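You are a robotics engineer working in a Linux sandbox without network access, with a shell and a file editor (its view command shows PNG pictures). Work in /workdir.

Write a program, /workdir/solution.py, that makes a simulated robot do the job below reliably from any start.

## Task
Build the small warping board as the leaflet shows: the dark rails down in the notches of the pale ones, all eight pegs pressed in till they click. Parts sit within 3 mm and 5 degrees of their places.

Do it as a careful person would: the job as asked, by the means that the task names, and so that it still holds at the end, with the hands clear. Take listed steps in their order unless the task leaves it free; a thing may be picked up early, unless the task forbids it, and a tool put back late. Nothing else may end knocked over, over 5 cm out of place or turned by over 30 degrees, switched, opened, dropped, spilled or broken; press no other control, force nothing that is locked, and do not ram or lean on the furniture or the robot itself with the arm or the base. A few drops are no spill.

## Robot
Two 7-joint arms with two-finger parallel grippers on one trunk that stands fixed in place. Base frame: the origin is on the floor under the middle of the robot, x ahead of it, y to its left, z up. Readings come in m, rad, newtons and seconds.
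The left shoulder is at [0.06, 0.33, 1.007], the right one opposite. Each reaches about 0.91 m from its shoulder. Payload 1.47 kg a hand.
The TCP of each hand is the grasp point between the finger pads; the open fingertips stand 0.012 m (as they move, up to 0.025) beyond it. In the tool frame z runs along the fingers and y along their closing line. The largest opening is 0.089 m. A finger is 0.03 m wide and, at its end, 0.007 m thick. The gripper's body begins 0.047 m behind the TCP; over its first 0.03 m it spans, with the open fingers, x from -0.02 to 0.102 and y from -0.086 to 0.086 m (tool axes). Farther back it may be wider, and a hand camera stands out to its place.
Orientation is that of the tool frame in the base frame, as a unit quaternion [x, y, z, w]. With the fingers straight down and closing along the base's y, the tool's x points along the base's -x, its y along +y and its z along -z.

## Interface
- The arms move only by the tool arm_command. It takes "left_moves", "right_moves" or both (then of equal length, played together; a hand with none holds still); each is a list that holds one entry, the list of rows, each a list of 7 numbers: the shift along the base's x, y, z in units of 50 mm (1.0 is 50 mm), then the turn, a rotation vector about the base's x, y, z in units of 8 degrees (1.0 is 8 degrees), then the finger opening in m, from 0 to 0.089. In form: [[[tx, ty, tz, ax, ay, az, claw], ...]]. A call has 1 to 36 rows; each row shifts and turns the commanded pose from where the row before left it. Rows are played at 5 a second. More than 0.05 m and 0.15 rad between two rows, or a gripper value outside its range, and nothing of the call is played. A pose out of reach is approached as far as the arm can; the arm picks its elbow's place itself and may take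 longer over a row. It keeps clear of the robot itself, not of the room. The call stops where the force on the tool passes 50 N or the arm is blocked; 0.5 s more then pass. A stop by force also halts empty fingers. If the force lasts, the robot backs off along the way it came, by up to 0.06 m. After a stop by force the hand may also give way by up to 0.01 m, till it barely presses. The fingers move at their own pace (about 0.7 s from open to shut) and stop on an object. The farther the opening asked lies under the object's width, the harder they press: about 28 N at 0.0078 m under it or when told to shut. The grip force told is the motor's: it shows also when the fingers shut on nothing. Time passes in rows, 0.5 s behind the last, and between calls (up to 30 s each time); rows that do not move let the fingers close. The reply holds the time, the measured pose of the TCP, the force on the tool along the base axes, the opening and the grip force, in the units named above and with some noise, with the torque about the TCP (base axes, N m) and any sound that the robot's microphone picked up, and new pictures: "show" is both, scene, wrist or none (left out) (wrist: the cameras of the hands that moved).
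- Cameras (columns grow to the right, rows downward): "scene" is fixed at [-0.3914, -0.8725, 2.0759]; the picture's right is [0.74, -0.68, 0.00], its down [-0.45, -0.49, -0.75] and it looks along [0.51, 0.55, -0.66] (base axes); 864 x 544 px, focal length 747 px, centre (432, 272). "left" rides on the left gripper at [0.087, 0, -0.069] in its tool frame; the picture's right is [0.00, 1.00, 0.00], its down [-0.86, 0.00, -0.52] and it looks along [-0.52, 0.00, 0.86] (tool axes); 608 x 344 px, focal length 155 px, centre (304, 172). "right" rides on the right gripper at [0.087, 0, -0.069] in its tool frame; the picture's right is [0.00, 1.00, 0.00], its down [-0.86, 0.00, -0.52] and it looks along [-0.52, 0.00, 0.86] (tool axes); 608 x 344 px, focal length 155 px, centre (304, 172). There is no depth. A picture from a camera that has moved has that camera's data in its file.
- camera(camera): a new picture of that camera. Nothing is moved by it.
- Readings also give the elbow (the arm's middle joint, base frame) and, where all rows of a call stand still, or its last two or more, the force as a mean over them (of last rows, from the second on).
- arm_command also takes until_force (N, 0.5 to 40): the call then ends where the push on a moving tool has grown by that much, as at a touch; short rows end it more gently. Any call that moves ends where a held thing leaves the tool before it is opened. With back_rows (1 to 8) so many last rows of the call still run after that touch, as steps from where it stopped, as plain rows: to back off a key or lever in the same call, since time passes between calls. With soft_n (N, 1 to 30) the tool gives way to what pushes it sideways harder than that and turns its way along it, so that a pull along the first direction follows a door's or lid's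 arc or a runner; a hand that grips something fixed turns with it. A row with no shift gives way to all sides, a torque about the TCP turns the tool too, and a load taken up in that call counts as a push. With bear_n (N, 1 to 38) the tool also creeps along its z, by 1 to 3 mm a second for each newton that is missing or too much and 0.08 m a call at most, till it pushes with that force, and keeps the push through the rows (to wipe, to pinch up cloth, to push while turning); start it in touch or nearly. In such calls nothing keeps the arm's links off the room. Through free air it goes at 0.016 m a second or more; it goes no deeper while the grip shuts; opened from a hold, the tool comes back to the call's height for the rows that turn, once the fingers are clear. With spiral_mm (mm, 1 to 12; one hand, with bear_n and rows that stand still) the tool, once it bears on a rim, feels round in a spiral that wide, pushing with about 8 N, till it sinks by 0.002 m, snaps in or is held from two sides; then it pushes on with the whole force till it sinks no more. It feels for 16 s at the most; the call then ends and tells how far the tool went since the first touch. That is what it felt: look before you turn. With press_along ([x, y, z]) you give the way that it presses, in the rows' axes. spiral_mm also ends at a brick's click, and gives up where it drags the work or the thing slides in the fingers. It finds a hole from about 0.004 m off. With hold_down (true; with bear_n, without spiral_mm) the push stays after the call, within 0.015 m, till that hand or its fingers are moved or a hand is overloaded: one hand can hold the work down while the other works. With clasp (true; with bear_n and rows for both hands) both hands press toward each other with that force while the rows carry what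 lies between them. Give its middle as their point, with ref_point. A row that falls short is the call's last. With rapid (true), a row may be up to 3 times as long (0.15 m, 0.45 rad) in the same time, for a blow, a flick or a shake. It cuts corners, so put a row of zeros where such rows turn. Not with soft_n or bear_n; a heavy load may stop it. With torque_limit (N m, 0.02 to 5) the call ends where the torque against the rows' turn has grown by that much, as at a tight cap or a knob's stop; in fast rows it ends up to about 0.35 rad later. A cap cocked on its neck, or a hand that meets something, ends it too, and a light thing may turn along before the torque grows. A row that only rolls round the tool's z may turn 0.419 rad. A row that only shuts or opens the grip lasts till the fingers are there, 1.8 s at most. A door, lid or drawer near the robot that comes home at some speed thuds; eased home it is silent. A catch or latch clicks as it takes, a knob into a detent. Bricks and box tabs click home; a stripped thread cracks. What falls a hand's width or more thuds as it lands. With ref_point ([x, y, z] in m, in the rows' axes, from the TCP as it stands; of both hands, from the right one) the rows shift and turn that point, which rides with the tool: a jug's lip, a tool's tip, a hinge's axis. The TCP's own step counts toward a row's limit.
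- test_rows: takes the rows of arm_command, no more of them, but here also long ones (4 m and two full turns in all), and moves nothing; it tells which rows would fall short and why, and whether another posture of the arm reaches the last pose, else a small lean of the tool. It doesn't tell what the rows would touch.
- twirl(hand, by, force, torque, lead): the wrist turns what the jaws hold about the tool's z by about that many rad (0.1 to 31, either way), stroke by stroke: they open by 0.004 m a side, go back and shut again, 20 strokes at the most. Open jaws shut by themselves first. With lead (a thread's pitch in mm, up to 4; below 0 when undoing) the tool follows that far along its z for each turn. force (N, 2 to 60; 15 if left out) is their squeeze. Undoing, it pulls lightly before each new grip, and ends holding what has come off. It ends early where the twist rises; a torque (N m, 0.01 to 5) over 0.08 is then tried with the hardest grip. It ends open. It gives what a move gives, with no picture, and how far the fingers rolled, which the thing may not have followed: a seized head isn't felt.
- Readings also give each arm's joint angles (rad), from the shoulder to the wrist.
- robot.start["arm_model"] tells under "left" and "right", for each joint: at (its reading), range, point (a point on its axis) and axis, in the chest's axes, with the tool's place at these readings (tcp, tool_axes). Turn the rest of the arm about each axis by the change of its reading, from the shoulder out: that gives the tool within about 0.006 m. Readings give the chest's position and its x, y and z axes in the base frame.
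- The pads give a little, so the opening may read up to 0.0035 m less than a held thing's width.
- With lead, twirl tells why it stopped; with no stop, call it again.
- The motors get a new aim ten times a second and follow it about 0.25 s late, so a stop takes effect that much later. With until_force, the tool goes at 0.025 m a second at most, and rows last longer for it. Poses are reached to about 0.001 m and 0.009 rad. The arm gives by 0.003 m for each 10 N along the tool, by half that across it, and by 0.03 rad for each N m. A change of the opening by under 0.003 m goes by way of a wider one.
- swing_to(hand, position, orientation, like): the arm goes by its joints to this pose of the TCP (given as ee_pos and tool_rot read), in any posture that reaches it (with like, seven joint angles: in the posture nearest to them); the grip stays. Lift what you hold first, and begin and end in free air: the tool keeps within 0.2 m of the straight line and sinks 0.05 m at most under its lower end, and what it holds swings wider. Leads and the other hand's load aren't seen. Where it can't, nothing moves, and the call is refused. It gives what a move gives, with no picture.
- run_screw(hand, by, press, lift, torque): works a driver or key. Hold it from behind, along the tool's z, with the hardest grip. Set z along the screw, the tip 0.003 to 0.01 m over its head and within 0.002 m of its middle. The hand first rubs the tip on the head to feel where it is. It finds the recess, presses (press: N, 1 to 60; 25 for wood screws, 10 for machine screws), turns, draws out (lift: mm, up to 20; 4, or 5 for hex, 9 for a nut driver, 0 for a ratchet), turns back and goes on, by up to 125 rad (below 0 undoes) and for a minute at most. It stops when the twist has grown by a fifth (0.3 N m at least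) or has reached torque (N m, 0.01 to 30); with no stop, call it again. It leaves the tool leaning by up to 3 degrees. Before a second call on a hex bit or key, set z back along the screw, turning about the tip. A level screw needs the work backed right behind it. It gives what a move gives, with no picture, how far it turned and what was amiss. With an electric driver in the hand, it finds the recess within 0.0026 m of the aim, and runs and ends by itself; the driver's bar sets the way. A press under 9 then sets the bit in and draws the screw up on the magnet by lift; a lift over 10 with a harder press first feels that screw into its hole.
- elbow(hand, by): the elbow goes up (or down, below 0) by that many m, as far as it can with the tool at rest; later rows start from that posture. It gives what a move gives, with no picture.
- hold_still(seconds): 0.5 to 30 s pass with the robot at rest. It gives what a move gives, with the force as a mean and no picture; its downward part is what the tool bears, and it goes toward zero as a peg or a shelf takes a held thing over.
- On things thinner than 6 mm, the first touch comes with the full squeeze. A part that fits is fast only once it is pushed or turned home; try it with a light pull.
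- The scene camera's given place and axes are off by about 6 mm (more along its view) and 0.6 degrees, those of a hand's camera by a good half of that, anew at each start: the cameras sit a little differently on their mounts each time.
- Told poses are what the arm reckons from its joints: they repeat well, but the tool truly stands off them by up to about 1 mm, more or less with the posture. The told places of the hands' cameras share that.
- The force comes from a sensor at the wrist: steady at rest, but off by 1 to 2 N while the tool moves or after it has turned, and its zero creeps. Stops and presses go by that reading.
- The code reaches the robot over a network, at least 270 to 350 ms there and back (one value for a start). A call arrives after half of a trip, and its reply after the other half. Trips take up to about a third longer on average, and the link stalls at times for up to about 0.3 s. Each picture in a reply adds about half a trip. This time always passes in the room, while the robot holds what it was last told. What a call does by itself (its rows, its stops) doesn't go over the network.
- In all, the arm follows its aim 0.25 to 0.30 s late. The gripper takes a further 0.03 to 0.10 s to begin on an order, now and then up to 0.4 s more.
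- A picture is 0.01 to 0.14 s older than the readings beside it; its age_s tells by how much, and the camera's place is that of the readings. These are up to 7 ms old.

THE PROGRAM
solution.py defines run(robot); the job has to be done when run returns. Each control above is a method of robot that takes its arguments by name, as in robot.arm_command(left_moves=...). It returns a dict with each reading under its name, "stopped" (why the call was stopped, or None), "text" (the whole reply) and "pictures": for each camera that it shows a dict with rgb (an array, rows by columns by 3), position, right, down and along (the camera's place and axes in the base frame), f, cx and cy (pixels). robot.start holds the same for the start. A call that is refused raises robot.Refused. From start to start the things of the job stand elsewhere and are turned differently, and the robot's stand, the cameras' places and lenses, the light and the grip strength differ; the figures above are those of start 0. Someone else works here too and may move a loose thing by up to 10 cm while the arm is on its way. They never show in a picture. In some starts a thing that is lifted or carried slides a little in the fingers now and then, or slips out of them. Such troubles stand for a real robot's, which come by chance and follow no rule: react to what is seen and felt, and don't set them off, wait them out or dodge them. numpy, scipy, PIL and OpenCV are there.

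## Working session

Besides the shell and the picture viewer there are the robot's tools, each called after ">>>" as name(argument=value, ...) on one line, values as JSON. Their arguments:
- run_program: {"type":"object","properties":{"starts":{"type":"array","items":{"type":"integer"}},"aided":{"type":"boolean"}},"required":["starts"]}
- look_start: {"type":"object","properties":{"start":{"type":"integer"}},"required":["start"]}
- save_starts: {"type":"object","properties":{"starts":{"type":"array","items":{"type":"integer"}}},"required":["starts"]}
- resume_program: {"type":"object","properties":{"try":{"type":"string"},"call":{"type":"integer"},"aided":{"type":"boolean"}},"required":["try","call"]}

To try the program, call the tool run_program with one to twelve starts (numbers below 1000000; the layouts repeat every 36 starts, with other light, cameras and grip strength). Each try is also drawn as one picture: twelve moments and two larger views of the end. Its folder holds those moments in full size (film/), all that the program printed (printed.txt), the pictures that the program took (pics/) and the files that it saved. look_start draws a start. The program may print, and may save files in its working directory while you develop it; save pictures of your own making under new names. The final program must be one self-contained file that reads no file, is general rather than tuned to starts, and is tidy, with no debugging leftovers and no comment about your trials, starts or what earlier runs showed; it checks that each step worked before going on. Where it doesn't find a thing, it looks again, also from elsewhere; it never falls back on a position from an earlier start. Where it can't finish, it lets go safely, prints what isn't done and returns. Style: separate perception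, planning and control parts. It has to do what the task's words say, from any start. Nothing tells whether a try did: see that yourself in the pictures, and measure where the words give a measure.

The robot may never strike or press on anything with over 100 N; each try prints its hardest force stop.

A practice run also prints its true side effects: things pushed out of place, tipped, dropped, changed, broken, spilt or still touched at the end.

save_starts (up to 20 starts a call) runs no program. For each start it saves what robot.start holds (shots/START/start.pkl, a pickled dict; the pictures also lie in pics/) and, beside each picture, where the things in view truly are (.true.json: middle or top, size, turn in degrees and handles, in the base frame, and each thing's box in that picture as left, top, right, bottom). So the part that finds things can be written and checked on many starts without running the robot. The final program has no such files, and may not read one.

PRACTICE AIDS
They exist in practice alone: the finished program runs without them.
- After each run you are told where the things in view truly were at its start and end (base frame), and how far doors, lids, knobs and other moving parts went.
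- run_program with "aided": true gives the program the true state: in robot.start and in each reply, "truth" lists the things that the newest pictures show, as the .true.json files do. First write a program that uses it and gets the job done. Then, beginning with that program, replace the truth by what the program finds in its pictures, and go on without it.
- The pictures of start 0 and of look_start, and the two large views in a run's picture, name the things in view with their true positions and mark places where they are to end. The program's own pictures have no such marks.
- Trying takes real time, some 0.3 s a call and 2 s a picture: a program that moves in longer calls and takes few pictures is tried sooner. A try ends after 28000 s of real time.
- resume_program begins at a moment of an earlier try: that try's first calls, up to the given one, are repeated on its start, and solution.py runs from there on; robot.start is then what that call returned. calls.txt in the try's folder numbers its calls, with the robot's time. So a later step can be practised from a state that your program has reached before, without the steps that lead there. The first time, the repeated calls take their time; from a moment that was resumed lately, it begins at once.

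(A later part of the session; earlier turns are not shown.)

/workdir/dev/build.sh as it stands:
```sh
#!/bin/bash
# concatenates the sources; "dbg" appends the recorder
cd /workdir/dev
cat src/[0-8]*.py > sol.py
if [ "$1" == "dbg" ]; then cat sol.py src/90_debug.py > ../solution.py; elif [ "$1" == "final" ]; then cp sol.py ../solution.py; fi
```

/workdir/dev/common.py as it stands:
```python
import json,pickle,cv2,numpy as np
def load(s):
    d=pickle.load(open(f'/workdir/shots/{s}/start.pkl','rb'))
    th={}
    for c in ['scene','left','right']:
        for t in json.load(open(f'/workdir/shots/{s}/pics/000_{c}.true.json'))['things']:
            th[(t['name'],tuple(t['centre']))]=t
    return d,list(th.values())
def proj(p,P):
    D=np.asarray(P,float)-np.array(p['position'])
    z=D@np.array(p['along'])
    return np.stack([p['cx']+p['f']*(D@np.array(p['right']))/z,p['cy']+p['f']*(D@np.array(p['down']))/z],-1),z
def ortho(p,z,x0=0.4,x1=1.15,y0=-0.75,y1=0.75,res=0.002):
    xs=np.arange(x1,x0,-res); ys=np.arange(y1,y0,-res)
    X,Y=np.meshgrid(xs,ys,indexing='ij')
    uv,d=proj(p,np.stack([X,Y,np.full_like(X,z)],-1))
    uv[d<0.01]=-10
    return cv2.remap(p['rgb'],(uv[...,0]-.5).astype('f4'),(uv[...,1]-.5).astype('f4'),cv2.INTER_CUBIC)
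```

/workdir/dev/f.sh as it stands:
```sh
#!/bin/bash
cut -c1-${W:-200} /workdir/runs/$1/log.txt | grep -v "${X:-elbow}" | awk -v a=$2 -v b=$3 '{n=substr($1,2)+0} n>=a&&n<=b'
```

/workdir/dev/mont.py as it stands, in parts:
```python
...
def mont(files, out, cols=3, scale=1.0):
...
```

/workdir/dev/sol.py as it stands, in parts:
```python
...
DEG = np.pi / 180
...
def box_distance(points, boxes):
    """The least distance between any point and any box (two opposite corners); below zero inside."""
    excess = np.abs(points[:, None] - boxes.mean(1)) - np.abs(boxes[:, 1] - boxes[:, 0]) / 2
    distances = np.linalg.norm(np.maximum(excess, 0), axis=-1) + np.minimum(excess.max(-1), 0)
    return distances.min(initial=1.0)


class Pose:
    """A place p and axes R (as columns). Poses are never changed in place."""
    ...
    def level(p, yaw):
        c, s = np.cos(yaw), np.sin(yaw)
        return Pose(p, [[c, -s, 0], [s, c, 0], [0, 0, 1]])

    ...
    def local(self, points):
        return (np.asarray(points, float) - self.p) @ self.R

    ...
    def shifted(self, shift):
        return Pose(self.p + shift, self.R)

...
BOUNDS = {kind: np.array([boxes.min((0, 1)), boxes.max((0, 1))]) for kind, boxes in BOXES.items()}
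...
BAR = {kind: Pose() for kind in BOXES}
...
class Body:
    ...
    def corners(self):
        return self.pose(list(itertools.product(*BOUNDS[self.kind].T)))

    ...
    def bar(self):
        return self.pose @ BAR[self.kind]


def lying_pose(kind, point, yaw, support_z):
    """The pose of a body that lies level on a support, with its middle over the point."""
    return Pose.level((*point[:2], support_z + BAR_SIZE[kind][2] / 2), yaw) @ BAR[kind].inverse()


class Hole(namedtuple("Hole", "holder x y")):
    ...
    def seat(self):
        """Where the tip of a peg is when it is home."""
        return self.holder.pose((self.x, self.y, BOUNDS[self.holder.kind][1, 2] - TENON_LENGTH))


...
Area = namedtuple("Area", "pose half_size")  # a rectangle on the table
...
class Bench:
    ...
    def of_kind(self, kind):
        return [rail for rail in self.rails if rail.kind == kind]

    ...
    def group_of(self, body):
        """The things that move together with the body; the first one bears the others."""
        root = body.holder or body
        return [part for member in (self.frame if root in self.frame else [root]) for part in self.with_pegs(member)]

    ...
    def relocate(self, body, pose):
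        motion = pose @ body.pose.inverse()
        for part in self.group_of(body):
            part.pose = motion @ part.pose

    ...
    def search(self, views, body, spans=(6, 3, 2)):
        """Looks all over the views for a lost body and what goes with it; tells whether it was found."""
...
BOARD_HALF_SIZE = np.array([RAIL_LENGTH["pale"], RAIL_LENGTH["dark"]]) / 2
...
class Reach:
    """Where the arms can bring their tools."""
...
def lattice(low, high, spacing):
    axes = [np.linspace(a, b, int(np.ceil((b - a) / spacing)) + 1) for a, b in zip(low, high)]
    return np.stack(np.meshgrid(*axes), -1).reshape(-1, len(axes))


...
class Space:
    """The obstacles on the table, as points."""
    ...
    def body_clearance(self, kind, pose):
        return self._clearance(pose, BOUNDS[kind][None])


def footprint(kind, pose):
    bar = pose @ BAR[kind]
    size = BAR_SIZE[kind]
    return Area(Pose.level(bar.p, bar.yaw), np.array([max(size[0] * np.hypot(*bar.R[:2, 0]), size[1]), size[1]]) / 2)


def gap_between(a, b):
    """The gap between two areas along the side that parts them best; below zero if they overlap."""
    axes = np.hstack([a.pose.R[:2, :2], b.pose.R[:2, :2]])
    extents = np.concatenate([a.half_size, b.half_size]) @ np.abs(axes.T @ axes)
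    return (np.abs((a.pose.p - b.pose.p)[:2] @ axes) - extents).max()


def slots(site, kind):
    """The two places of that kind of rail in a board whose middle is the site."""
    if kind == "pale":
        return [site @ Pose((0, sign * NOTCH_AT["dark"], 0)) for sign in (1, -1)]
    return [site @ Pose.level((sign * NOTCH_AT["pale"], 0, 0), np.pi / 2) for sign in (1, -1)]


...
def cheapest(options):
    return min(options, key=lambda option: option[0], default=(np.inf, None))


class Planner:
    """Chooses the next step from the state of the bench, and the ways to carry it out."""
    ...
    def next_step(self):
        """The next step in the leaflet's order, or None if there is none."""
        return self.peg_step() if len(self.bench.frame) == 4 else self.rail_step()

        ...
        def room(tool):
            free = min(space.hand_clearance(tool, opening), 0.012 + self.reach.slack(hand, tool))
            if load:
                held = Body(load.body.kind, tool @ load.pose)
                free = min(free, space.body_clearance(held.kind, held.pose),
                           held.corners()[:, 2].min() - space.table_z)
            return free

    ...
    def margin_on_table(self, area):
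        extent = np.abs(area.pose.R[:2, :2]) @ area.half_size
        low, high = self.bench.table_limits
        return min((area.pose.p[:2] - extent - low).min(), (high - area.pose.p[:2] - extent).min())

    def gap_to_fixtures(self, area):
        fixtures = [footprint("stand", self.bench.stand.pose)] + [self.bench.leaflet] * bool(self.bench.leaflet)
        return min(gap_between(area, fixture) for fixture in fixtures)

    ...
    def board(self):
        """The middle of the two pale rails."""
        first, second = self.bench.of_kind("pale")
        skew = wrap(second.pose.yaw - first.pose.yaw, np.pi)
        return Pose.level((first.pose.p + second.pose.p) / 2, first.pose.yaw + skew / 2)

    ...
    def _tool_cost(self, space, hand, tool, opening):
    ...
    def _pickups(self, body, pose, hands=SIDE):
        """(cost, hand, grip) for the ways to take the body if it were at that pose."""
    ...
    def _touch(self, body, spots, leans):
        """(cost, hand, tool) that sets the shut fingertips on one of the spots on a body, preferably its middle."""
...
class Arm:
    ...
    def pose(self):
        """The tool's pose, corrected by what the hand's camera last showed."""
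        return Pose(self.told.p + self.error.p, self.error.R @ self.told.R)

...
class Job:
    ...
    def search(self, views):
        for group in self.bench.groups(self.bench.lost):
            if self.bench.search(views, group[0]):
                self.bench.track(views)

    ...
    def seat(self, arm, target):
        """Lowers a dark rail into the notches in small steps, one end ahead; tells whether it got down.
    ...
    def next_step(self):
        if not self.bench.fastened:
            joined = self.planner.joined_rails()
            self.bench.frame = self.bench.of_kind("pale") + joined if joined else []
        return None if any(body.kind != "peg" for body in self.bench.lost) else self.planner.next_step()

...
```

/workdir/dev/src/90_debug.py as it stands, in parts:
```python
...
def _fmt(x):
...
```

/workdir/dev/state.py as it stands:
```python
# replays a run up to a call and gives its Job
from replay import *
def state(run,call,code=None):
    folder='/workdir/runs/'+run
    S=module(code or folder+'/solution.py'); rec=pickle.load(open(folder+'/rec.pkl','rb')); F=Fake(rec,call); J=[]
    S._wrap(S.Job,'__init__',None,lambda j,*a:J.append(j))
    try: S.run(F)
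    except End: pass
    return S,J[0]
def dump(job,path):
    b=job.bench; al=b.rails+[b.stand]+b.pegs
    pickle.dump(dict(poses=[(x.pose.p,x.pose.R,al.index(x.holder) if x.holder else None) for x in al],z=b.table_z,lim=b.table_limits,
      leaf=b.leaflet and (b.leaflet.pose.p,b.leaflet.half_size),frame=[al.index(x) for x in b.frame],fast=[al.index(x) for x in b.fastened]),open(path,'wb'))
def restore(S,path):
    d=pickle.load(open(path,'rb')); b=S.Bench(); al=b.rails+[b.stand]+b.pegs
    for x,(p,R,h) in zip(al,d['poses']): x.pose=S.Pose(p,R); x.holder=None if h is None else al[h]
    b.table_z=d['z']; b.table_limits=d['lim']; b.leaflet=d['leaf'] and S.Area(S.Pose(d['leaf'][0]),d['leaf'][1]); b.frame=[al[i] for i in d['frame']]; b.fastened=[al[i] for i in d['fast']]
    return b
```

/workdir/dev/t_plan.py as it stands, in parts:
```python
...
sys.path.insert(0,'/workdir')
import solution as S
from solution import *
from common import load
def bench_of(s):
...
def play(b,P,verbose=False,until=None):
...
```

```bash
cd /workdir/dev; cat mont.py; python - <<'E'
import cv2
from mont import mont
ims=[cv2.resize(cv2.imread(f'/workdir/runs/022_start129/pics/{n}_left.png')[0:280,100:508],None,fx=1.6,fy=1.6) for n in (258,273,274,275)]
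mont(ims,'/workdir/dev/a.png',2)
E
```

```text
import sys, cv2, numpy as np
def mont(files, out, cols=3, scale=1.0):
    ims=[cv2.imread(f) if isinstance(f,str) else f for f in files]
    ims=[cv2.resize(i,None,fx=scale,fy=scale,interpolation=cv2.INTER_AREA if scale<1 else cv2.INTER_CUBIC) for i in ims]
    h=max(i.shape[0] for i in ims); w=max(i.shape[1] for i in ims)
    rows=(len(ims)+cols-1)//cols
    M=np.zeros((rows*h,cols*w,3),np.uint8)
    for k,i in enumerate(ims):
        M[(k//cols)*h:(k//cols)*h+i.shape[0],(k%cols)*w:(k%cols)*w+i.shape[1]]=i
    cv2.imwrite(out,M)
if __name__=='__main__':
    mont(sys.argv[4:],sys.argv[1],int(sys.argv[2]),float(sys.argv[3]))
```

View /workdir/dev/a.png

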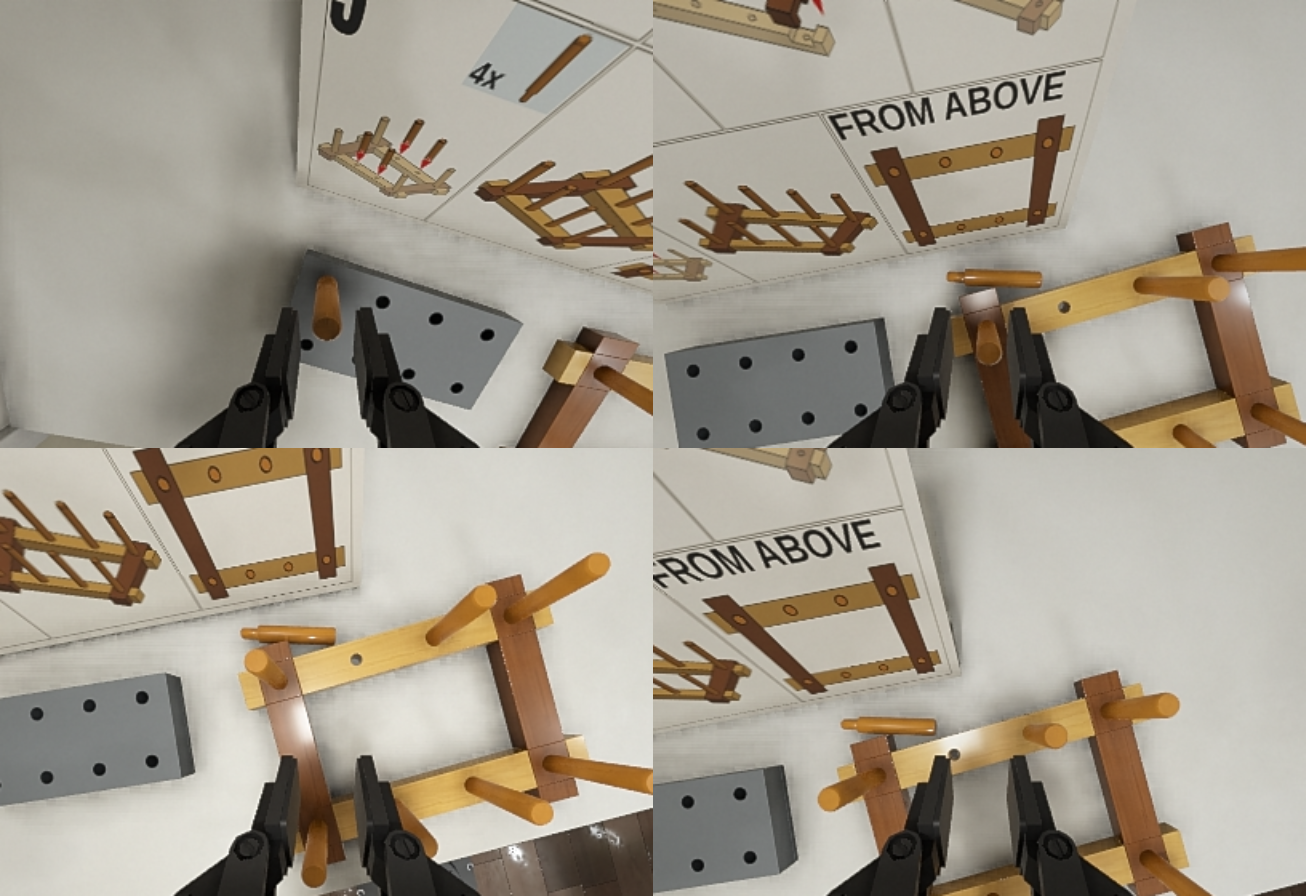

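```bash
cd /workdir/dev; export OMP_NUM_THREADS=1; cat sol.py src/90_debug.py > soldbg.py; sed -i 's/^import solution as S/import soldbg as S/; s/^from solution import \*/from soldbg import */' t_plan.py; sed -i 's#^cat src/\[0-8\]\*.py > sol.py#cat src/[0-8]*.py > sol.py; cat sol.py src/90_debug.py > soldbg.py#' build.sh; cat > z1.py <<'E'
from t_plan import *
def case129():
    d,b=bench_of(129%36); P=Planner(b,Reach(d))
    site=Pose.level((.6465,.0873,.75),-89.5*DEG)
    for k in('pale','dark'):
        for r,s in zip(b.of_kind(k),slots(site,k)): r.pose=s
    b.frame=list(b.rails)
    hs=sorted(b.holes,key=lambda h:-np.linalg.norm(h.seat[:2]-(.719,.125)))
    for p,h in zip(b.pegs[:7],hs): p.pose,p.holder=Pose(h.seat),h.holder; b.fastened.append(p)
    p=b.pegs[7]; p.holder=None; p.pose=lying_pose('peg',(.762,.182),73*DEG,.74)
    return d,b,P,p
if __name__=='__main__':
    d,b,P,p=case129()
    print(b.table_limits*1000,S._fmt(b.leaflet))
    print(S._fmt(P.next_step()))
    print(P._pickups(p,p.pose))
    sp=[(x,0,.0085) for x in (0,-.02,.02)]
    for l in (0,15,25,35,45,55,-15,-25): print(l,S._fmt(P._touch(p,p.bar(sp),(l,))))
E
python z1.py; grep -h " table " ../runs/02[01]_*/log.txt | cut -c1-130; python - <<'E'
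import json,glob
for s in (21,24,0,3):
  for f in glob.glob(f'/workdir/shots/{s}/**/*.true.json',recursive=True):
    T=json.load(open(f)); T=T.get('things',T) if isinstance(T,dict) else T
    for t in T:
        if 'leaf' in t['name']: print(s,t)
E
```

```text
[[ 497.5 -352.5]
 [ 847.5  529.9]] Area([937.5 277.5 740. ]y0.0 [100. 230.])
Drag(peg[775.6 226.5 748.5]ax[-2.9 -9.6  0. ] left [36.6 -2.1 67.5]y-62.5 [  5.2 -29.5   0. ])
[]
0 [4.0160 left [756.2 162.9 781.5]y-74l0]
15 [0.5118 left [774.9 199.8 784.3]y-10l15]
25 [3.8049 left [757.8 161.3 785.1]y-44l25]
35 [1.7075 left [754.9 160.6 785.1]y61l35]
45 [4.0084 left [767.2 208.5 784.2]y-85l45]
55 [3.6506 left [766.9 213.1 782.5]y-85l55]
-15 [inf left [763.5 189.  784.3]y-102l-15]
-25 [inf left [762.5 184.3 785.1]y-102l-25]
[29 82.3] table 0.7395 [[ 545.  -392.5] [ 911.9  445.9]] Area([980.  228.7 739.5]y0.0 [100.  246.2]) err [ 0.  -0.5 -0.5] [ 0.3  0
[27 80.3] table 0.7403 [[ 495.  -395. ] [ 845.   438.7]] Area([922.5 300.  740.3]y0.0 [100.  247.5]) err [-0.4 -0.7  0.3] [-0.4 -0
[28 84.3] table 0.7395 [[ 545.  -395. ] [ 895.   452.4]] Area([935.  281.2 739.5]y0.0 [100.  248.7]) err [ 0.5 -0.4 -0.5] [ 0.5 -0
[30 85.4] table 0.7392 [[ 545.  -395. ] [ 895.   435.2]] Area([942.5 161.2 739.2]y0.0 [100.  241.2]) err [ 0.5 -0.4 -0.8] [ 0.2 -0
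[27 79.6] table 0.7394 [[ 495.  -445. ] [ 889.2  441.5]] Area([892.5 177.5 739.4]y0.0 [100.  252.5]) err [-0.5 -0.6 -0.6] [-0.   0
[27 78.1] table 0.7401 [[ 495.  -422.9] [ 845.   400.7]] Area([907.5 220.  740.1]y0.0 [100. 250.]) err [-0.3 -0.8  0.1] [ 0.1 -0.6
[25 78.6] table 0.7397 [[ 495.  -445. ] [ 845.   427.8]] Area([930.  166.2 739.7]y0.0 [100.  251.2]) err [-0.3  0.5 -0.3] [-0.1 -0
[28 82.1] table 0.7399 [[ 495.  -445. ] [ 905.7  455.4]] Area([930.  166.2 739.9]y0.0 [100.  251.2]) err [ 0.3  0.1 -0.1] [ 1.2 -0
[29 82.4] table 0.7395 [[ 497.5 -495. ] [ 847.5  363.9]] Area([912.5 186.2 739.5]y0.0 [100.  251.2]) err [ 0.8 -0.6 -0.5] [ 0.5 -0
[23 74.6] table 0.7397 [[ 545.  -345. ] [ 919.   542.3]] Area([907.5 362.5 739.7]y0.0 [100.  247.5]) err [-0.4  0.3 -0.3] [-0.1 -0
[27 82.7] table 0.7406 [[ 545.  -497.5] [ 895.   398.6]] Area([975.  -25.  740.6]y0.0 [100. 245.]) err [ 0.3 -0.1  0.6] [-0.  -0.8
[25 75.9] table 0.7398 [[ 497.5 -545. ] [ 872.1  325.8]] Area([870.  -10.  739.8]y0.0 [100.  257.5]) err [ 0.9 -0.2 -0.2] [ 0.7 -0
[27 80.7] table 0.7407 [[ 497.5 -442.5] [ 847.5  408.1]] Area([930.  165.  740.7]y0.0 [100. 250.]) err [0.7 0.3 0.7] [0.3 0.8 0.7]
[26 79.8] table 0.739 [[ 545.  -495. ] [ 989.5  378.4]] Area([970.   68.7 739. ]y0.0 [100.  243.7]) err [-0.1 -0.4 -1. ] [-0.3  0.
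[28 82.2] table 0.7396 [[ 495.  -421.6] [ 928.5  443.5]] Area([922.5 150.  739.6]y0.0 [100. 250.]) err [-0.1  1.5 -0.4] [ 0.1  0.6
[23 74.3] table 0.7398 [[ 495.  -345. ] [ 845.   529.9]] Area([882.5 303.7 739.8]y0.0 [100.  248.7]) err [ 0.4 -0.4 -0.2] [-0.2 -1
21 {'name': 'leaflet', 'centre': [0.903, 0.301, 0.873], 'size': [0.42, 0.193, 0.265], 'yaw': -94.0, 'tilt': 0, 'foot_top_z': [0.74, 1.005], 'box': [33, 114, 376, 449]}
21 {'name': 'leaflet', 'centre': [0.903, 0.301, 0.873], 'size': [0.42, 0.193, 0.265], 'yaw': -94.0, 'tilt': 0, 'foot_top_z': [0.74, 1.005], 'box': [336, 230, 486, 328]}
21 {'name': 'leaflet', 'centre': [0.903, 0.301, 0.873], 'size': [0.42, 0.193, 0.265], 'yaw': -94.0, 'tilt': 0, 'foot_top_z': [0.74, 1.005], 'box': [223, 218, 369, 287]}
3 {'name': 'leaflet', 'centre': [0.936, 0.187, 0.873], 'size': [0.42, 0.193, 0.265], 'yaw': -90.0, 'tilt': 0, 'foot_top_z': [0.74, 1.005], 'box': [365, 116, 612, 324]}
3 {'name': 'leaflet', 'centre': [0.936, 0.187, 0.873], 'size': [0.42, 0.193, 0.265], 'yaw': -90.0, 'tilt': 0, 'foot_top_z': [0.74, 1.005], 'box': [329, 246, 491, 322]}
3 {'name': 'leaflet', 'centre': [0.936, 0.187, 0.873], 'size': [0.42, 0.193, 0.265], 'yaw': -90.0, 'tilt': 0, 'foot_top_z': [0.74, 1.005], 'box': [217, 223, 374, 286]}
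```

```bash
cd /workdir/dev; export OMP_NUM_THREADS=1; cat common.py; cat > t_snap.py <<'E'
# snapshots of the bench before each Insert, for every layout
from t_plan import *
import pickle
def snap(b):
    al=b.rails+[b.stand]+b.pegs
    return dict(poses=[(x.pose.p,x.pose.R,al.index(x.holder) if x.holder else None) for x in al],z=b.table_z,lim=b.table_limits,
      leaf=(b.leaflet.pose.p,b.leaflet.half_size),frame=[al.index(x) for x in b.frame],fast=[al.index(x) for x in b.fastened])
if __name__=='__main__':
  for s in range(int(sys.argv[1]),36,2):
    d,b=bench_of(s); lf=[t for t in load(s)[1] if t['name']=='leaflet']
    if lf: c=lf[0]['centre']; b.leaflet=Area(Pose((c[0]-.006-.21*abs(np.sin((lf[0]['yaw']+90)*DEG)),c[1],.74)),np.array([.1,.248]))
    P=Planner(b,Reach(d)); out=[]
    for k in range(8):
        play(b,P,False,lambda:len(b.frame)==4 and len(b.fastened)>=k); st=P.next_step()
        if isinstance(st,Insert): out.append((snap(b),b.pegs.index(st.body),st.hole.seat))
    pickle.dump(out,open(f'snap/{s}.pkl','wb')); print(s,len(out),bool(lf),lf and (lf[0]['centre'],lf[0]['yaw']),flush=True)
E
mkdir -p snap; (python t_snap.py 0 > s0.txt & python t_snap.py 1 > s1.txt; wait); cat s0.txt s1.txt
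```

```text
import json,pickle,cv2,numpy as np
def load(s):
    d=pickle.load(open(f'/workdir/shots/{s}/start.pkl','rb'))
    th={}
    for c in ['scene','left','right']:
        for t in json.load(open(f'/workdir/shots/{s}/pics/000_{c}.true.json'))['things']:
            th[(t['name'],tuple(t['centre']))]=t
    return d,list(th.values())
def proj(p,P):
    D=np.asarray(P,float)-np.array(p['position'])
    z=D@np.array(p['along'])
    return np.stack([p['cx']+p['f']*(D@np.array(p['right']))/z,p['cy']+p['f']*(D@np.array(p['down']))/z],-1),z
def ortho(p,z,x0=0.4,x1=1.15,y0=-0.75,y1=0.75,res=0.002):
    xs=np.arange(x1,x0,-res); ys=np.arange(y1,y0,-res)
    X,Y=np.meshgrid(xs,ys,indexing='ij')
    uv,d=proj(p,np.stack([X,Y,np.full_like(X,z)],-1))
    uv[d<0.01]=-10
    return cv2.remap(p['rgb'],(uv[...,0]-.5).astype('f4'),(uv[...,1]-.5).astype('f4'),cv2.INTER_CUBIC)
0 8 False []
2 8 False []
4 8 False []
6 8 False []
8 8 False []
10 8 False []
12 8 False []
14 8 False []
16 8 False []
18 8 False []
20 8 False []
22 8 False []
24 8 False []
26 8 False []
28 8 False []
30 8 False []
32 8 False []
34 8 False []
1 8 False []
3 8 True ([0.936, 0.187, 0.873], -90.0)
5 8 False []
7 8 False []
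9 8 False []
11 8 False []
13 8 False []
15 8 False []
17 8 False []
19 8 False []
21 8 True ([0.903, 0.301, 0.873], -94.0)
23 8 False []
25 8 True ([0.931, 0.275, 0.873], -90.0)
27 8 True ([0.913, 0.249, 0.873], -88.0)
29 8 False []
31 8 False []
33 8 False []
35 8 False []
```

```bash
cd /workdir/dev; export OMP_NUM_THREADS=1; python - <<'E'
import glob,re,pickle
L={}
for f in sorted(glob.glob('/workdir/runs/0[12]*_start*/log.txt')):
    s=int(re.search(r'start(\d+)',f).group(1))%36
    for l in open(f):
        if ' table ' in l and 'Area' in l:
            v=[float(x)/1000 for x in re.findall(r'-?\d+\.?\d*',l.split(' table ')[1].split('err')[0])]
            L[s]=(v[1:5],v[5:7],v[9:11])
print(len(L),sorted(L)); 
for s in sorted(L): print(s,round(L[s][1][0]-L[s][0][0],3),round(L[s][1][1]-L[s][0][1],3),L[s][2])
pickle.dump(L,open('leaf.pkl','wb'))
E
python - <<'E'
s=open('t_plan.py').read()
s=s.replace("    return d,b\n","""    import pickle; L=pickle.load(open('/workdir/dev/leaf.pkl','rb'))
    if s in L and L[s][2][1]>.2: b.leaflet=Area(Pose((*L[s][1],.74)),np.array(L[s][2]))
    else: b.leaflet=Area(Pose((near+.41,right+.63,.74)),np.array([.1,.248]))
    return d,b
""",1)
open('t_plan.py','w').write(s)
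s=open('t_snap.py').read()
s='\n'.join(l for l in s.split('\n') if not l.startswith('    if lf:'))
open('t_snap.py','w').write(s)
E
(python t_snap.py 0 > s0.txt & python t_snap.py 1 > s1.txt; wait); cat s0.txt s1.txt | awk '$2!=8'; python z1.py
```

```text
35 [0, 1, 2, 3, 4, 5, 6, 7, 8, 9, 10, 11, 12, 13, 14, 15, 16, 17, 18, 19, 20, 21, 22, 23, 24, 25, 26, 28, 29, 30, 31, 32, 33, 34, 35]
0 0.417 0.609 [0.1, 0.2387]
1 0.432 0.531 [0.1, 0.2537]
2 0.412 0.605 [0.1, 0.2525]
3 0.433 0.608 [0.1, 0.25]
4 0.425 0.564 [0.1, 0.2437]
5 0.433 0.611 [0.1, 0.2512]
6 0.407 0.511 [0.1, 0.2562]
7 0.415 0.63 [0.1, 0.25]
8 0.387 0.643 [0.1, 0.23]
9 0.4 0.583 [0.1, 0.2475]
10 0.408 0.716 [0.1, 0.24869999999999998]
11 0.427 0.572 [0.1, 0.25]
12 0.435 0.621 [0.1, 0.2462]
13 0.427 0.695 [0.1, 0.2475]
14 0.432 0.613 [0.1, 0.2525]
15 0.435 0.613 [0.1, 0.25]
16 0.435 0.616 [0.1, 0.2512]
17 0.42 0.588 [0.1, 0.255]
18 0.418 0.589 [0.1, 0.2512]
19 0.435 0.619 [0.1, 0.2512]
20 0.375 0.581 [0.1, 0.2512]
21 0.387 0.649 [0.1, 0.24869999999999998]
22 0.39 0.676 [0.1, 0.24869999999999998]
23 0.432 0.604 [0.1, 0.2537]
24 0.435 0.611 [0.1, 0.2512]
25 0.425 0.614 [0.1, 0.24869999999999998]
26 0.397 0.556 [0.1, 0.2412]
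28 0.397 0.623 [0.1, 0.2525]
29 0.412 0.643 [0.1, 0.25]
30 0.435 0.611 [0.1, 0.2512]
31 0.435 0.611 [0.1, 0.2512]
32 0.415 0.681 [0.1, 0.2512]
33 0.362 0.708 [0.1, 0.2475]
34 0.43 0.472 [0.1, 0.245]
35 0.372 0.535 [0.1, 0.2575]
[[ 497.5 -352.5]
 [ 847.5  529.9]] Area([882.5 303.7 740. ]y0.0 [100.  248.7])
None
[]
0 [4.0160 left [756.2 162.9 781.5]y-74l0]
15 [0.6633 left [759.9 156.7 784.3]y-59l15]
25 [3.8049 left [757.8 161.3 785.1]y-44l25]
35 [1.7075 left [754.9 160.6 785.1]y61l35]
45 [5.1794 right [750.1 158.6 784.2]y35l45]
55 [4.5795 left [763.8 212.5 782.5]y-70l55]
-15 [inf left [763.5 189.  784.3]y-102l-15]
-25 [inf left [762.5 184.3 785.1]y-102l-25]
```

```bash
cd /workdir/dev; export OMP_NUM_THREADS=1; cat > t_drop.py <<'E'
# a peg is dropped on its way and rolls; can the planner get it back?
from t_plan import *
import pickle,cv2
from state import restore
_R={}
def case(seed):
    g=np.random.default_rng(seed); s=seed%36
    sn=pickle.load(open(f'snap/{s}.pkl','rb')); d,i,seat=sn[g.integers(len(sn))]
    pickle.dump(d,open(f'/tmp/sn{seed}.pkl','wb')); b=restore(S,f'/tmp/sn{seed}.pkl')
    if s not in _R: _R[s]=Reach(load(s)[0])
    P=Planner(b,_R[s]); r=b.pegs[i]; sp=true_space(b,[r]); p0=r.pose.p
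    def free(p): return P.margin_on_table(footprint('peg',p))>-.005 and sp.body_clearance('peg',p)>0.0002 and not any(box_distance(o.pose.local((p@BAR['peg']).p)[None],BOUNDS[o.kind][None])<0 for o in b.rails+[b.stand]) and p.p[0]<b.leaflet.pose.p[0]-.08
    while True:
        u=g.uniform(); p=lying_pose('peg',u*p0+(1-u)*seat+g.normal(0,.04,3),g.uniform(0,7),.74)
        if free(p): break
    way=(p@BAR['peg']).R[:,1]*g.choice([-1,1])*.002
    for _ in range(int(g.exponential(30))):
        if not free(p.shifted(way)): break
        p=p.shifted(way)
    r.pose=p; r.holder=None
    return b,P,r
def true_space(b,without):
    lf=b.leaflet; b.leaflet=Area(lf.pose.shifted((.012,0,0)),lf.half_size-(0,.035)); sp=Space(b,without); b.leaflet=lf; return sp
def picture(b,r,text):
    im=np.full((250,420,3),255,'u1'); px=lambda q:np.stack([(.55-q[:,1])*500,(.97-q[:,0])*500],1).astype('i4')
    cv2.line(im,*map(tuple,px(np.array([(b.table_limits[0,0],-1),(b.table_limits[0,0],1)])).tolist()),(0,0,0))
    lf=b.leaflet; cv2.polylines(im,[px(lf.pose(np.array([(-1,-1,0),(1,-1,0),(1,1,0),(-1,1,0)])*(*lf.half_size,0)))],True,(255,0,0))
    for x in b.bodies: cv2.fillConvexPoly(im,cv2.convexHull(px(x.corners())),(0,0,255) if x is r else dict(pale=(120,200,230),dark=(50,80,130),stand=(150,150,150),peg=(0,100,0))[x.kind])
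    cv2.putText(im,text,(4,14),0,.45,(0,0,0)); return im
def fuzz(seed,verbose=False):
    b,P,r=case(seed); out=[]; t0=time.time(); ims=[picture(b,r,str(seed))]; tm=0
    for k in range(6):
        t=time.time(); st=P.next_step(); tm=max(tm,time.time()-t)
        if verbose: print(S._fmt(st))
        if st is None or (st.body is not r and st.body.kind=='peg'): out.append('NONE'); break
        if isinstance(st,Drag):
            gr=b.group_of(st.body); sp=true_space(b,gr); n=int(np.linalg.norm(st.shift)/.002); room=lambda sh:min(sp.body_clearance(x.kind,x.pose.shifted(sh)) for x in gr)
            for i in range(n):
                if room(st.shift/n)<-.002: break
                b.relocate(st.body,st.body.pose.shifted(st.shift/n))
            out.append(f'D{st.body.kind[:2]}{2*i+2}/{2*n}')
        elif isinstance(st,Carry): r.pose=st.target; out.append('park')
        else: r.pose,r.holder=Pose(st.hole.seat),st.hole.holder; out.append('in'+r.holder.kind[0]); break
        ims.append(picture(b,r,out[-1]))
    print(seed,'ok' if r.holder else 'BAD',' '.join(out),f'{tm:.0f}s',flush=True)
    if not r.holder: cv2.imwrite(f'bad/{seed:03d}.png',ims[0])
    return ims
if __name__=='__main__':
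    if len(sys.argv)==2:
        from mont import mont; mont(fuzz(int(sys.argv[1]),True),'a.png',3)
    else:
        for s in range(*map(int,sys.argv[1:])): fuzz(s)
E
cat > drop.sh <<'E'
#!/bin/bash
export OMP_NUM_THREADS=1; ./build.sh; rm -rf bad; mkdir bad; python t_drop.py 0 ${1:-200} 2 > d0.txt & python t_drop.py 1 ${1:-200} 2 > d1.txt; wait
cat d0.txt d1.txt | sort -n > d.txt; echo ok $(grep -c ' ok ' d.txt) drags $(grep ' ok ' d.txt | grep -c ' D') parks $(grep ' ok ' d.txt | grep -c park) slowest $(awk '{print $NF+0}' d.txt | sort -n | tail -3); grep BAD d.txt; python mont.py a.png 4 0.8 $(ls bad/*.png | head -20)
E
chmod +x drop.sh; time ./drop.sh
```

```text
ok 181 drags 68 parks 120 slowest 3 4 5
22 BAD Dpe30/30 NONE 0s
39 BAD Dpe24/30 Dpe2/30 Dpe2/30 Dpe2/30 Dpe2/30 Dpe2/30 1s
62 BAD Dpe30/30 Dpe30/30 Dpe30/30 Dpe28/28 Dpe30/30 Dpe28/28 0s
92 BAD NONE 0s
93 BAD NONE 0s
105 BAD Dpe24/30 Dpe2/28 Dpe2/28 Dpe2/28 Dpe2/28 Dpe2/28 0s
106 BAD Dpe30/30 Dpe30/30 Dpe30/30 Dpe30/30 Dpe28/28 Dpe30/30 0s
109 BAD Dpe28/28 Dpe50/50 Dpe30/30 Dpe30/30 Dpe30/30 Dpe30/30 1s
131 BAD Dpe6/30 Dpe2/30 Dpe2/30 Dpe2/30 Dpe2/30 Dpe2/30 1s
139 BAD NONE 0s
140 BAD Dpe28/28 Dpe30/30 NONE 0s
149 BAD Dpe28/28 Dpe28/28 Dpe28/28 Dpe30/30 Dpe28/28 Dpe30/30 0s
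158 BAD Dpe30/30 Dpe28/28 Dpe28/28 Dpe30/30 Dpe28/28 Dpe30/30 0s
162 BAD Dpe30/30 Dpe26/30 Dpe30/30 Dpe28/28 Dpe30/30 Dpe28/28 0s
164 BAD Dpe26/30 Dpe50/50 Dpe30/30 NONE 1s
175 BAD Dpe6/28 Dpe2/50 Dpe2/50 Dpe2/50 Dpe2/50 Dpe2/50 0s
177 BAD Dpe30/30 Dpe14/30 Dpe2/30 Dpe2/30 Dpe2/30 Dpe2/30 0s
178 BAD NONE 0s
197 BAD NONE 0s
real	2m50.347s
user	5m36.151s
sys	0m0.261s
```

View /workdir/dev/a.png

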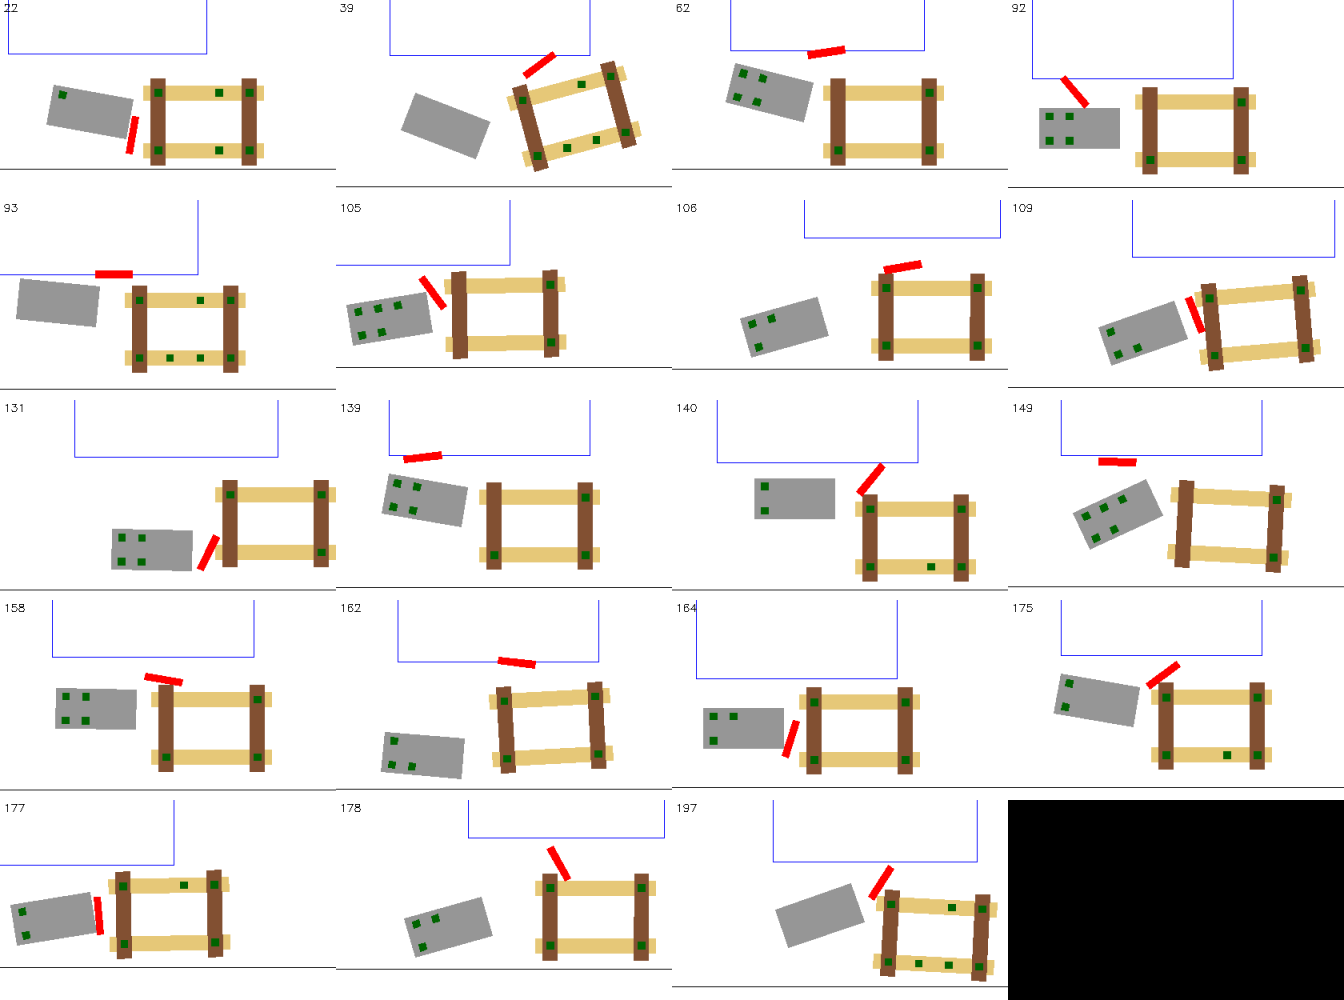

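```bash
cd /workdir; grep -l "next_step.*Drag(peg" runs/*/log.txt; echo; for f in runs/01[5-9]*/log.txt runs/02*/log.txt; do awk -v f=$f '/next_step/{st=$5} /slipped out/{print f, substr(st,1,12)}' $f; done; ls -d runs/01[5-9]* runs/02[01]* | wc -l; grep -c " D" dev/d.txt; grep " ok " dev/d.txt | grep " D" | cut -d' ' -f3- | sed 's/[0-9/]*//g' | sort | uniq -c | sort -rn
```

```text
runs/019_start24/log.txt

runs/018_start16/log.txt Carry(pale[6
runs/019_start19/log.txt Carry(pale[7
runs/019_start19/log.txt Carry(dark[
runs/019_start20/log.txt Carry(dark[
runs/019_start24/log.txt Insert(peg[7
runs/020_start30/log.txt Carry(dark[
runs/020_start30/log.txt Insert(peg[6
runs/021_start34/log.txt Carry(pale[7
45
82
     20 Dpe park inp s
     16 Dpe park ind s
     14 Dpe inp s
      8 Dpe ind s
      5 Dpe park ins s
      1 Dpe ins s
      1 Dpe Dpe park inp s
      1 Dpe Dpe ind s
      1 Dpe Dpe Dpe park inp s
      1 Dpe Dpe Dpe Dpe park ins s
```

```bash
cd /workdir/dev; n=$(grep "next_step.*Drag(peg" ../runs/019_start24/log.txt | head -1 | cut -d' ' -f1 | tr -d '['); W=190 X='elbow\|track' ./f.sh 019_start24 $((n-14)) $((n+45)); cat bexp.sh; head -40 y3.py
```

```text
[166 397.3] STOPPED stopped in row 18 (left hand): the held thing left the tool; the commanded pose is now the measured one
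[166 397.3] SETBACK a part slipped out of the left hand
[168 401.0] TAKE STOCK
[178 422.9] search 3.9s True peg[702.2  -8.5 751.4]ax[ 1.  -9.9 -0.5] in None err [-0.2  1.3  0.1]
[178 422.9]   level_off peg [-2.   1.2]
[178 422.9] next_step 0.7s Drag(peg[702.2  -8.4 749.4]ax[ 1.  -9.9  0. ] left [35.7  7.4 45.7]y-44.8 [-26.  15.   0.])
[184 444.2]   feel True off [1.1 0.8 7.7] F [ 0.3 -0.5  0. ]
[185 447.2]   push off [ 1.  -0.8  0. ] z 780.8 F [-0.1 -0.3 -0.1]
[186 449.1] TAKE STOCK
[197 472.9] search 3.6s True peg[700.   -8.4 749.7]ax[  1.  -10.   -0.2] in None err [0.4 1.3 0.8]
[197 472.9]   level_off peg [-1.4 -0.1]
[197 472.9] next_step 0.8s Drag(peg[699.9  -8.4 749.4]ax[  0.9 -10.    0. ] left [35.7  6.9 43.8]y-43.0 [-26.  15.   0.])
[202 493.2]   feel True off [1.7 0.5 7.6] F [ 0.  -0.6  0.2]
[203 496.1]   push off [-0.1 -0.6  0.4] z 781.2 F [0.  0.1 0.1]
[204 498.1] TAKE STOCK
[216 523.2] search 3.0s True peg[693.7  -8.1 750.4]ax[  1.  -10.   -0.2] in None err [0.1 1.6 1.3]
[216 523.2]   level_off peg [-0.8  0.7]
[216 523.2] next_step 0.9s Drag(peg[693.6  -8.1 749.4]ax[  1. -10.   0.] left [35.7  6.  42.1]y-38.8 [-26.  15.   0.])
[221 542.5]   feel True off [ 0.6 -0.   7.4] F [-0.1 -0.3  0.3]
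[222 545.5]   push off [-0.  -0.3 -0.2] z 780.4 F [ 0.1  0.1 -0.1]
[223 547.4] TAKE STOCK
#!/bin/bash
cd /workdir/dev; ./build.sh; (cat sol.py; echo; echo "Bench._track0 = Bench.track; Arm._feel0 = Arm.feel"; cat src/90_debug.py $1) > ../solution.py; python -c "import ast;ast.parse(open('/workdir/solution.py').read())"
from state import *
import glob
S=module('/workdir/solution.py'); E=[]; ims=[]
for f in sorted(glob.glob('/tmp/pl/*.v')):
    d=pickle.load(open(f,'rb')); b=restore(S,f[:-1]+'b'); peg=b.pegs[d['peg']]; b.lost=[b.pegs[i] for i in d['lost']]
    c=d['cal']; b.calibration[d['hand']]=S.Calibration(S.Pose(c[0],c[1]),c[2],c[3]); b.load=S.Load(d['hand'],peg,S.Pose(*d['inh']),None)
    S._ST['truth']=d['truth']; v=b.view(d['hand'],d['pic'],S.Pose(*d['tool'])); old=b.load.pose
    seen,_=b.track([v]); peg.pose=v.tool@b.load.pose; e=S._terr(peg); ag=S._ST['ag'][peg]
    yaw=S.Pose.level((0,0,0),S.tool_yaw(v.tool)); e=e@yaw.R
    peg.pose=v.tool@old; e0=S._terr(peg)@yaw.R; peg.pose=v.tool@b.load.pose
    E.append(np.r_[e,e0])
    if np.linalg.norm(e[:2])>1.8 or peg not in seen or np.linalg.norm(b.load.pose.p-old.p)>.0035:
        print(f[8:],'err',e,'before',e0,'moved',(b.load.pose.p-old.p)*1e3,ag.count,ag.expected,peg in seen)
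        ims.append(draw(S,v,b.bodies,4)[600:900,1066:1366])
print(np.median(E,0),np.std(E,0)); mont(ims[:15],'a.png',5)
```

```bash
cd /workdir/dev; export OMP_NUM_THREADS=1; cp -r src src_a; cat > z2.py <<'E'
from t_drop import *
import os
def slide(b,P,r):
    rail=b.frame[0]; start=rail.pose; board=P.board()
    def room(shift):
        area=Area(board.shifted(shift),BOARD_HALF_SIZE)
        return np.minimum([P.margin_on_table(area),P.gap_to_fixtures(area)]+[gap_between(footprint(x.kind,x.pose.shifted(shift)),footprint('peg',r.pose)) for x in b.rails],.006)
    now=room(np.zeros(3)); opts=[]
    grips=[(c,h,g,x) for x in b.rails for c,h,g in P._pickups(x,x.pose)]
    sh=[s for s in lattice((-.06,-.3,0),(.06,.3,0),.015) if all((room(u*s)>now-.001).all() for u in np.linspace(1,0,int(np.linalg.norm(s)/.01)+2))]
    for s in sorted(sh,key=np.linalg.norm):
        b.relocate(rail,start.shifted(s)); c=cheapest(P._pickups(r,r.pose))[0]
        if np.isfinite(c):
            c2=cheapest((c1+P._tool_cost(Space(b,[x]),h,x.pose@g,.052),x.kind) for c1,h,g,x in grips)
            if np.isfinite(c2[0]): b.relocate(rail,start); return s,c2
        b.relocate(rail,start)
    return None,len(grips)
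for s in range(int(sys.argv[1]),300,2):
    b,P,r=case(s)
    if P._pickups(r,r.pose): print(s,'grip'); continue
    t=time.time(); x,c=slide(b,P,r); print(s,'BAD' if x is None else 'slide',S._fmt(x),S._fmt(c),f'{time.time()-t:.0f}s',flush=True)
    if x is None: cv2.imwrite(f'bad/{s:03d}.png',picture(b,r,str(s)))
E
rm bad/*; python z2.py 0 > d0.txt & python z2.py 1 > d1.txt; wait; cat d0.txt d1.txt | sort -n > d.txt; cut -d' ' -f2 d.txt | sort | uniq -c; grep BAD d.txt; grep slide d.txt | head -30;  grep -c pale d.txt; python mont.py a.png 5 0.64 $(ls bad/*.png | head -30)
```

```text
     70 BAD
    169 grip
     61 slide
15 BAD None 2 6s
16 BAD None 49 4s
19 BAD None 33 0s
24 BAD None 56 7s
26 BAD None 4 3s
31 BAD None 49 7s
46 BAD None 58 3s
58 BAD None 45 2s
62 BAD None 54 1s
72 BAD None 2 6s
74 BAD None 107 3s
80 BAD None 4 1s
86 BAD None 2 2s
89 BAD None 4 2s
92 BAD None 66 2s
93 BAD None 2 1s
96 BAD None 6 5s
99 BAD None 4 5s
102 BAD None 70 4s
105 BAD None 71 1s
106 BAD None 43 1s
107 BAD None 104 1s
112 BAD None 108 4s
118 BAD None 82 2s
120 BAD None 85 0s
130 BAD None 10 3s
132 BAD None 6 1s
139 BAD None 63 1s
143 BAD None 4 1s
146 BAD None 2 1s
149 BAD None 95 1s
156 BAD None 2 2s
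158 BAD None 64 1s
161 BAD None 0 3s
162 BAD None 53 1s
164 BAD None 48 1s
166 BAD None 2 1s
169 BAD None 2 1s
170 BAD None 4 4s
177 BAD None 34 1s
179 BAD None 4 2s
181 BAD None 16 7s
194 BAD None 2 3s
197 BAD None 0 2s
198 BAD None 90 4s
202 BAD None 102 3s
204 BAD None 11 4s
207 BAD None 158 4s
208 BAD None 3 4s
216 BAD None 2 3s
217 BAD None 16 4s
221 BAD None 95 1s
224 BAD None 5 2s
238 BAD None 10 3s
242 BAD None 9 1s
245 BAD None 0 2s
251 BAD None 102 0s
260 BAD None 4 2s
262 BAD None 26 1s
263 BAD None 6 4s
266 BAD None 68 3s
269 BAD None 0 2s
270 BAD None 53 6s
272 BAD None 145 2s
274 BAD None 45 2s
280 BAD None 87 3s
281 BAD None 45 6s
283 BAD None 110 4s
287 BAD None 4 2s
298 BAD None 82 1s
0 slide [-15.   0.   0.] [5.4214 pale] 1s
2 slide [  0. -15.   0.] [4.3592 pale] 1s
3 slide [  0. -15.   0.] [3.8504 pale] 1s
12 slide [  0. -15.   0.] [0.9415 pale] 1s
17 slide [  0. -15.   0.] [1.1905 pale] 1s
22 slide [  0. -15.   0.] [4.3040 pale] 1s
25 slide [-15.   0.   0.] [2.4383 pale] 1s
30 slide [30.  0.  0.] [0.0146 dark] 1s
35 slide [-15.   0.   0.] [0.0270 dark] 1s
39 slide [-15. -15.   0.] [5.3422 pale] 1s
40 slide [  0. -15.   0.] [0.8477 pale] 1s
60 slide [-15.   0.   0.] [0.0377 dark] 0s
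61 slide [15.  0.  0.] [0.9603 pale] 1s
67 slide [-15.   0.   0.] [4.4146 pale] 1s
71 slide [-15.   0.   0.] [4.1308 pale] 1s
77 slide [15.  0.  0.] [0.0437 dark] 0s
79 slide [ 0. 15.  0.] [0.0160 dark] 1s
81 slide [-15.   0.   0.] [0.0849 dark] 1s
87 slide [15.  0.  0.] [0.9243 pale] 1s
90 slide [15.  0.  0.] [4.5402 pale] 1s
94 slide [15.  0.  0.] [0.4711 pale] 1s
109 slide [  0. -15.   0.] [0.7996 pale] 1s
110 slide [15.  0.  0.] [0.8825 pale] 1s
114 slide [15.  0.  0.] [0.1178 dark] 0s
119 slide [  0. -15.   0.] [0.6084 pale] 1s
122 slide [15.  0.  0.] [4.2768 pale] 1s
128 slide [15.  0.  0.] [4.3686 pale] 0s
131 slide [  0. -15.   0.] [0.7670 pale] 1s
137 slide [  0. -15.   0.] [0.6431 pale] 1s
140 slide [-15. -15.   0.] [1.1591 pale] 1s
42
```

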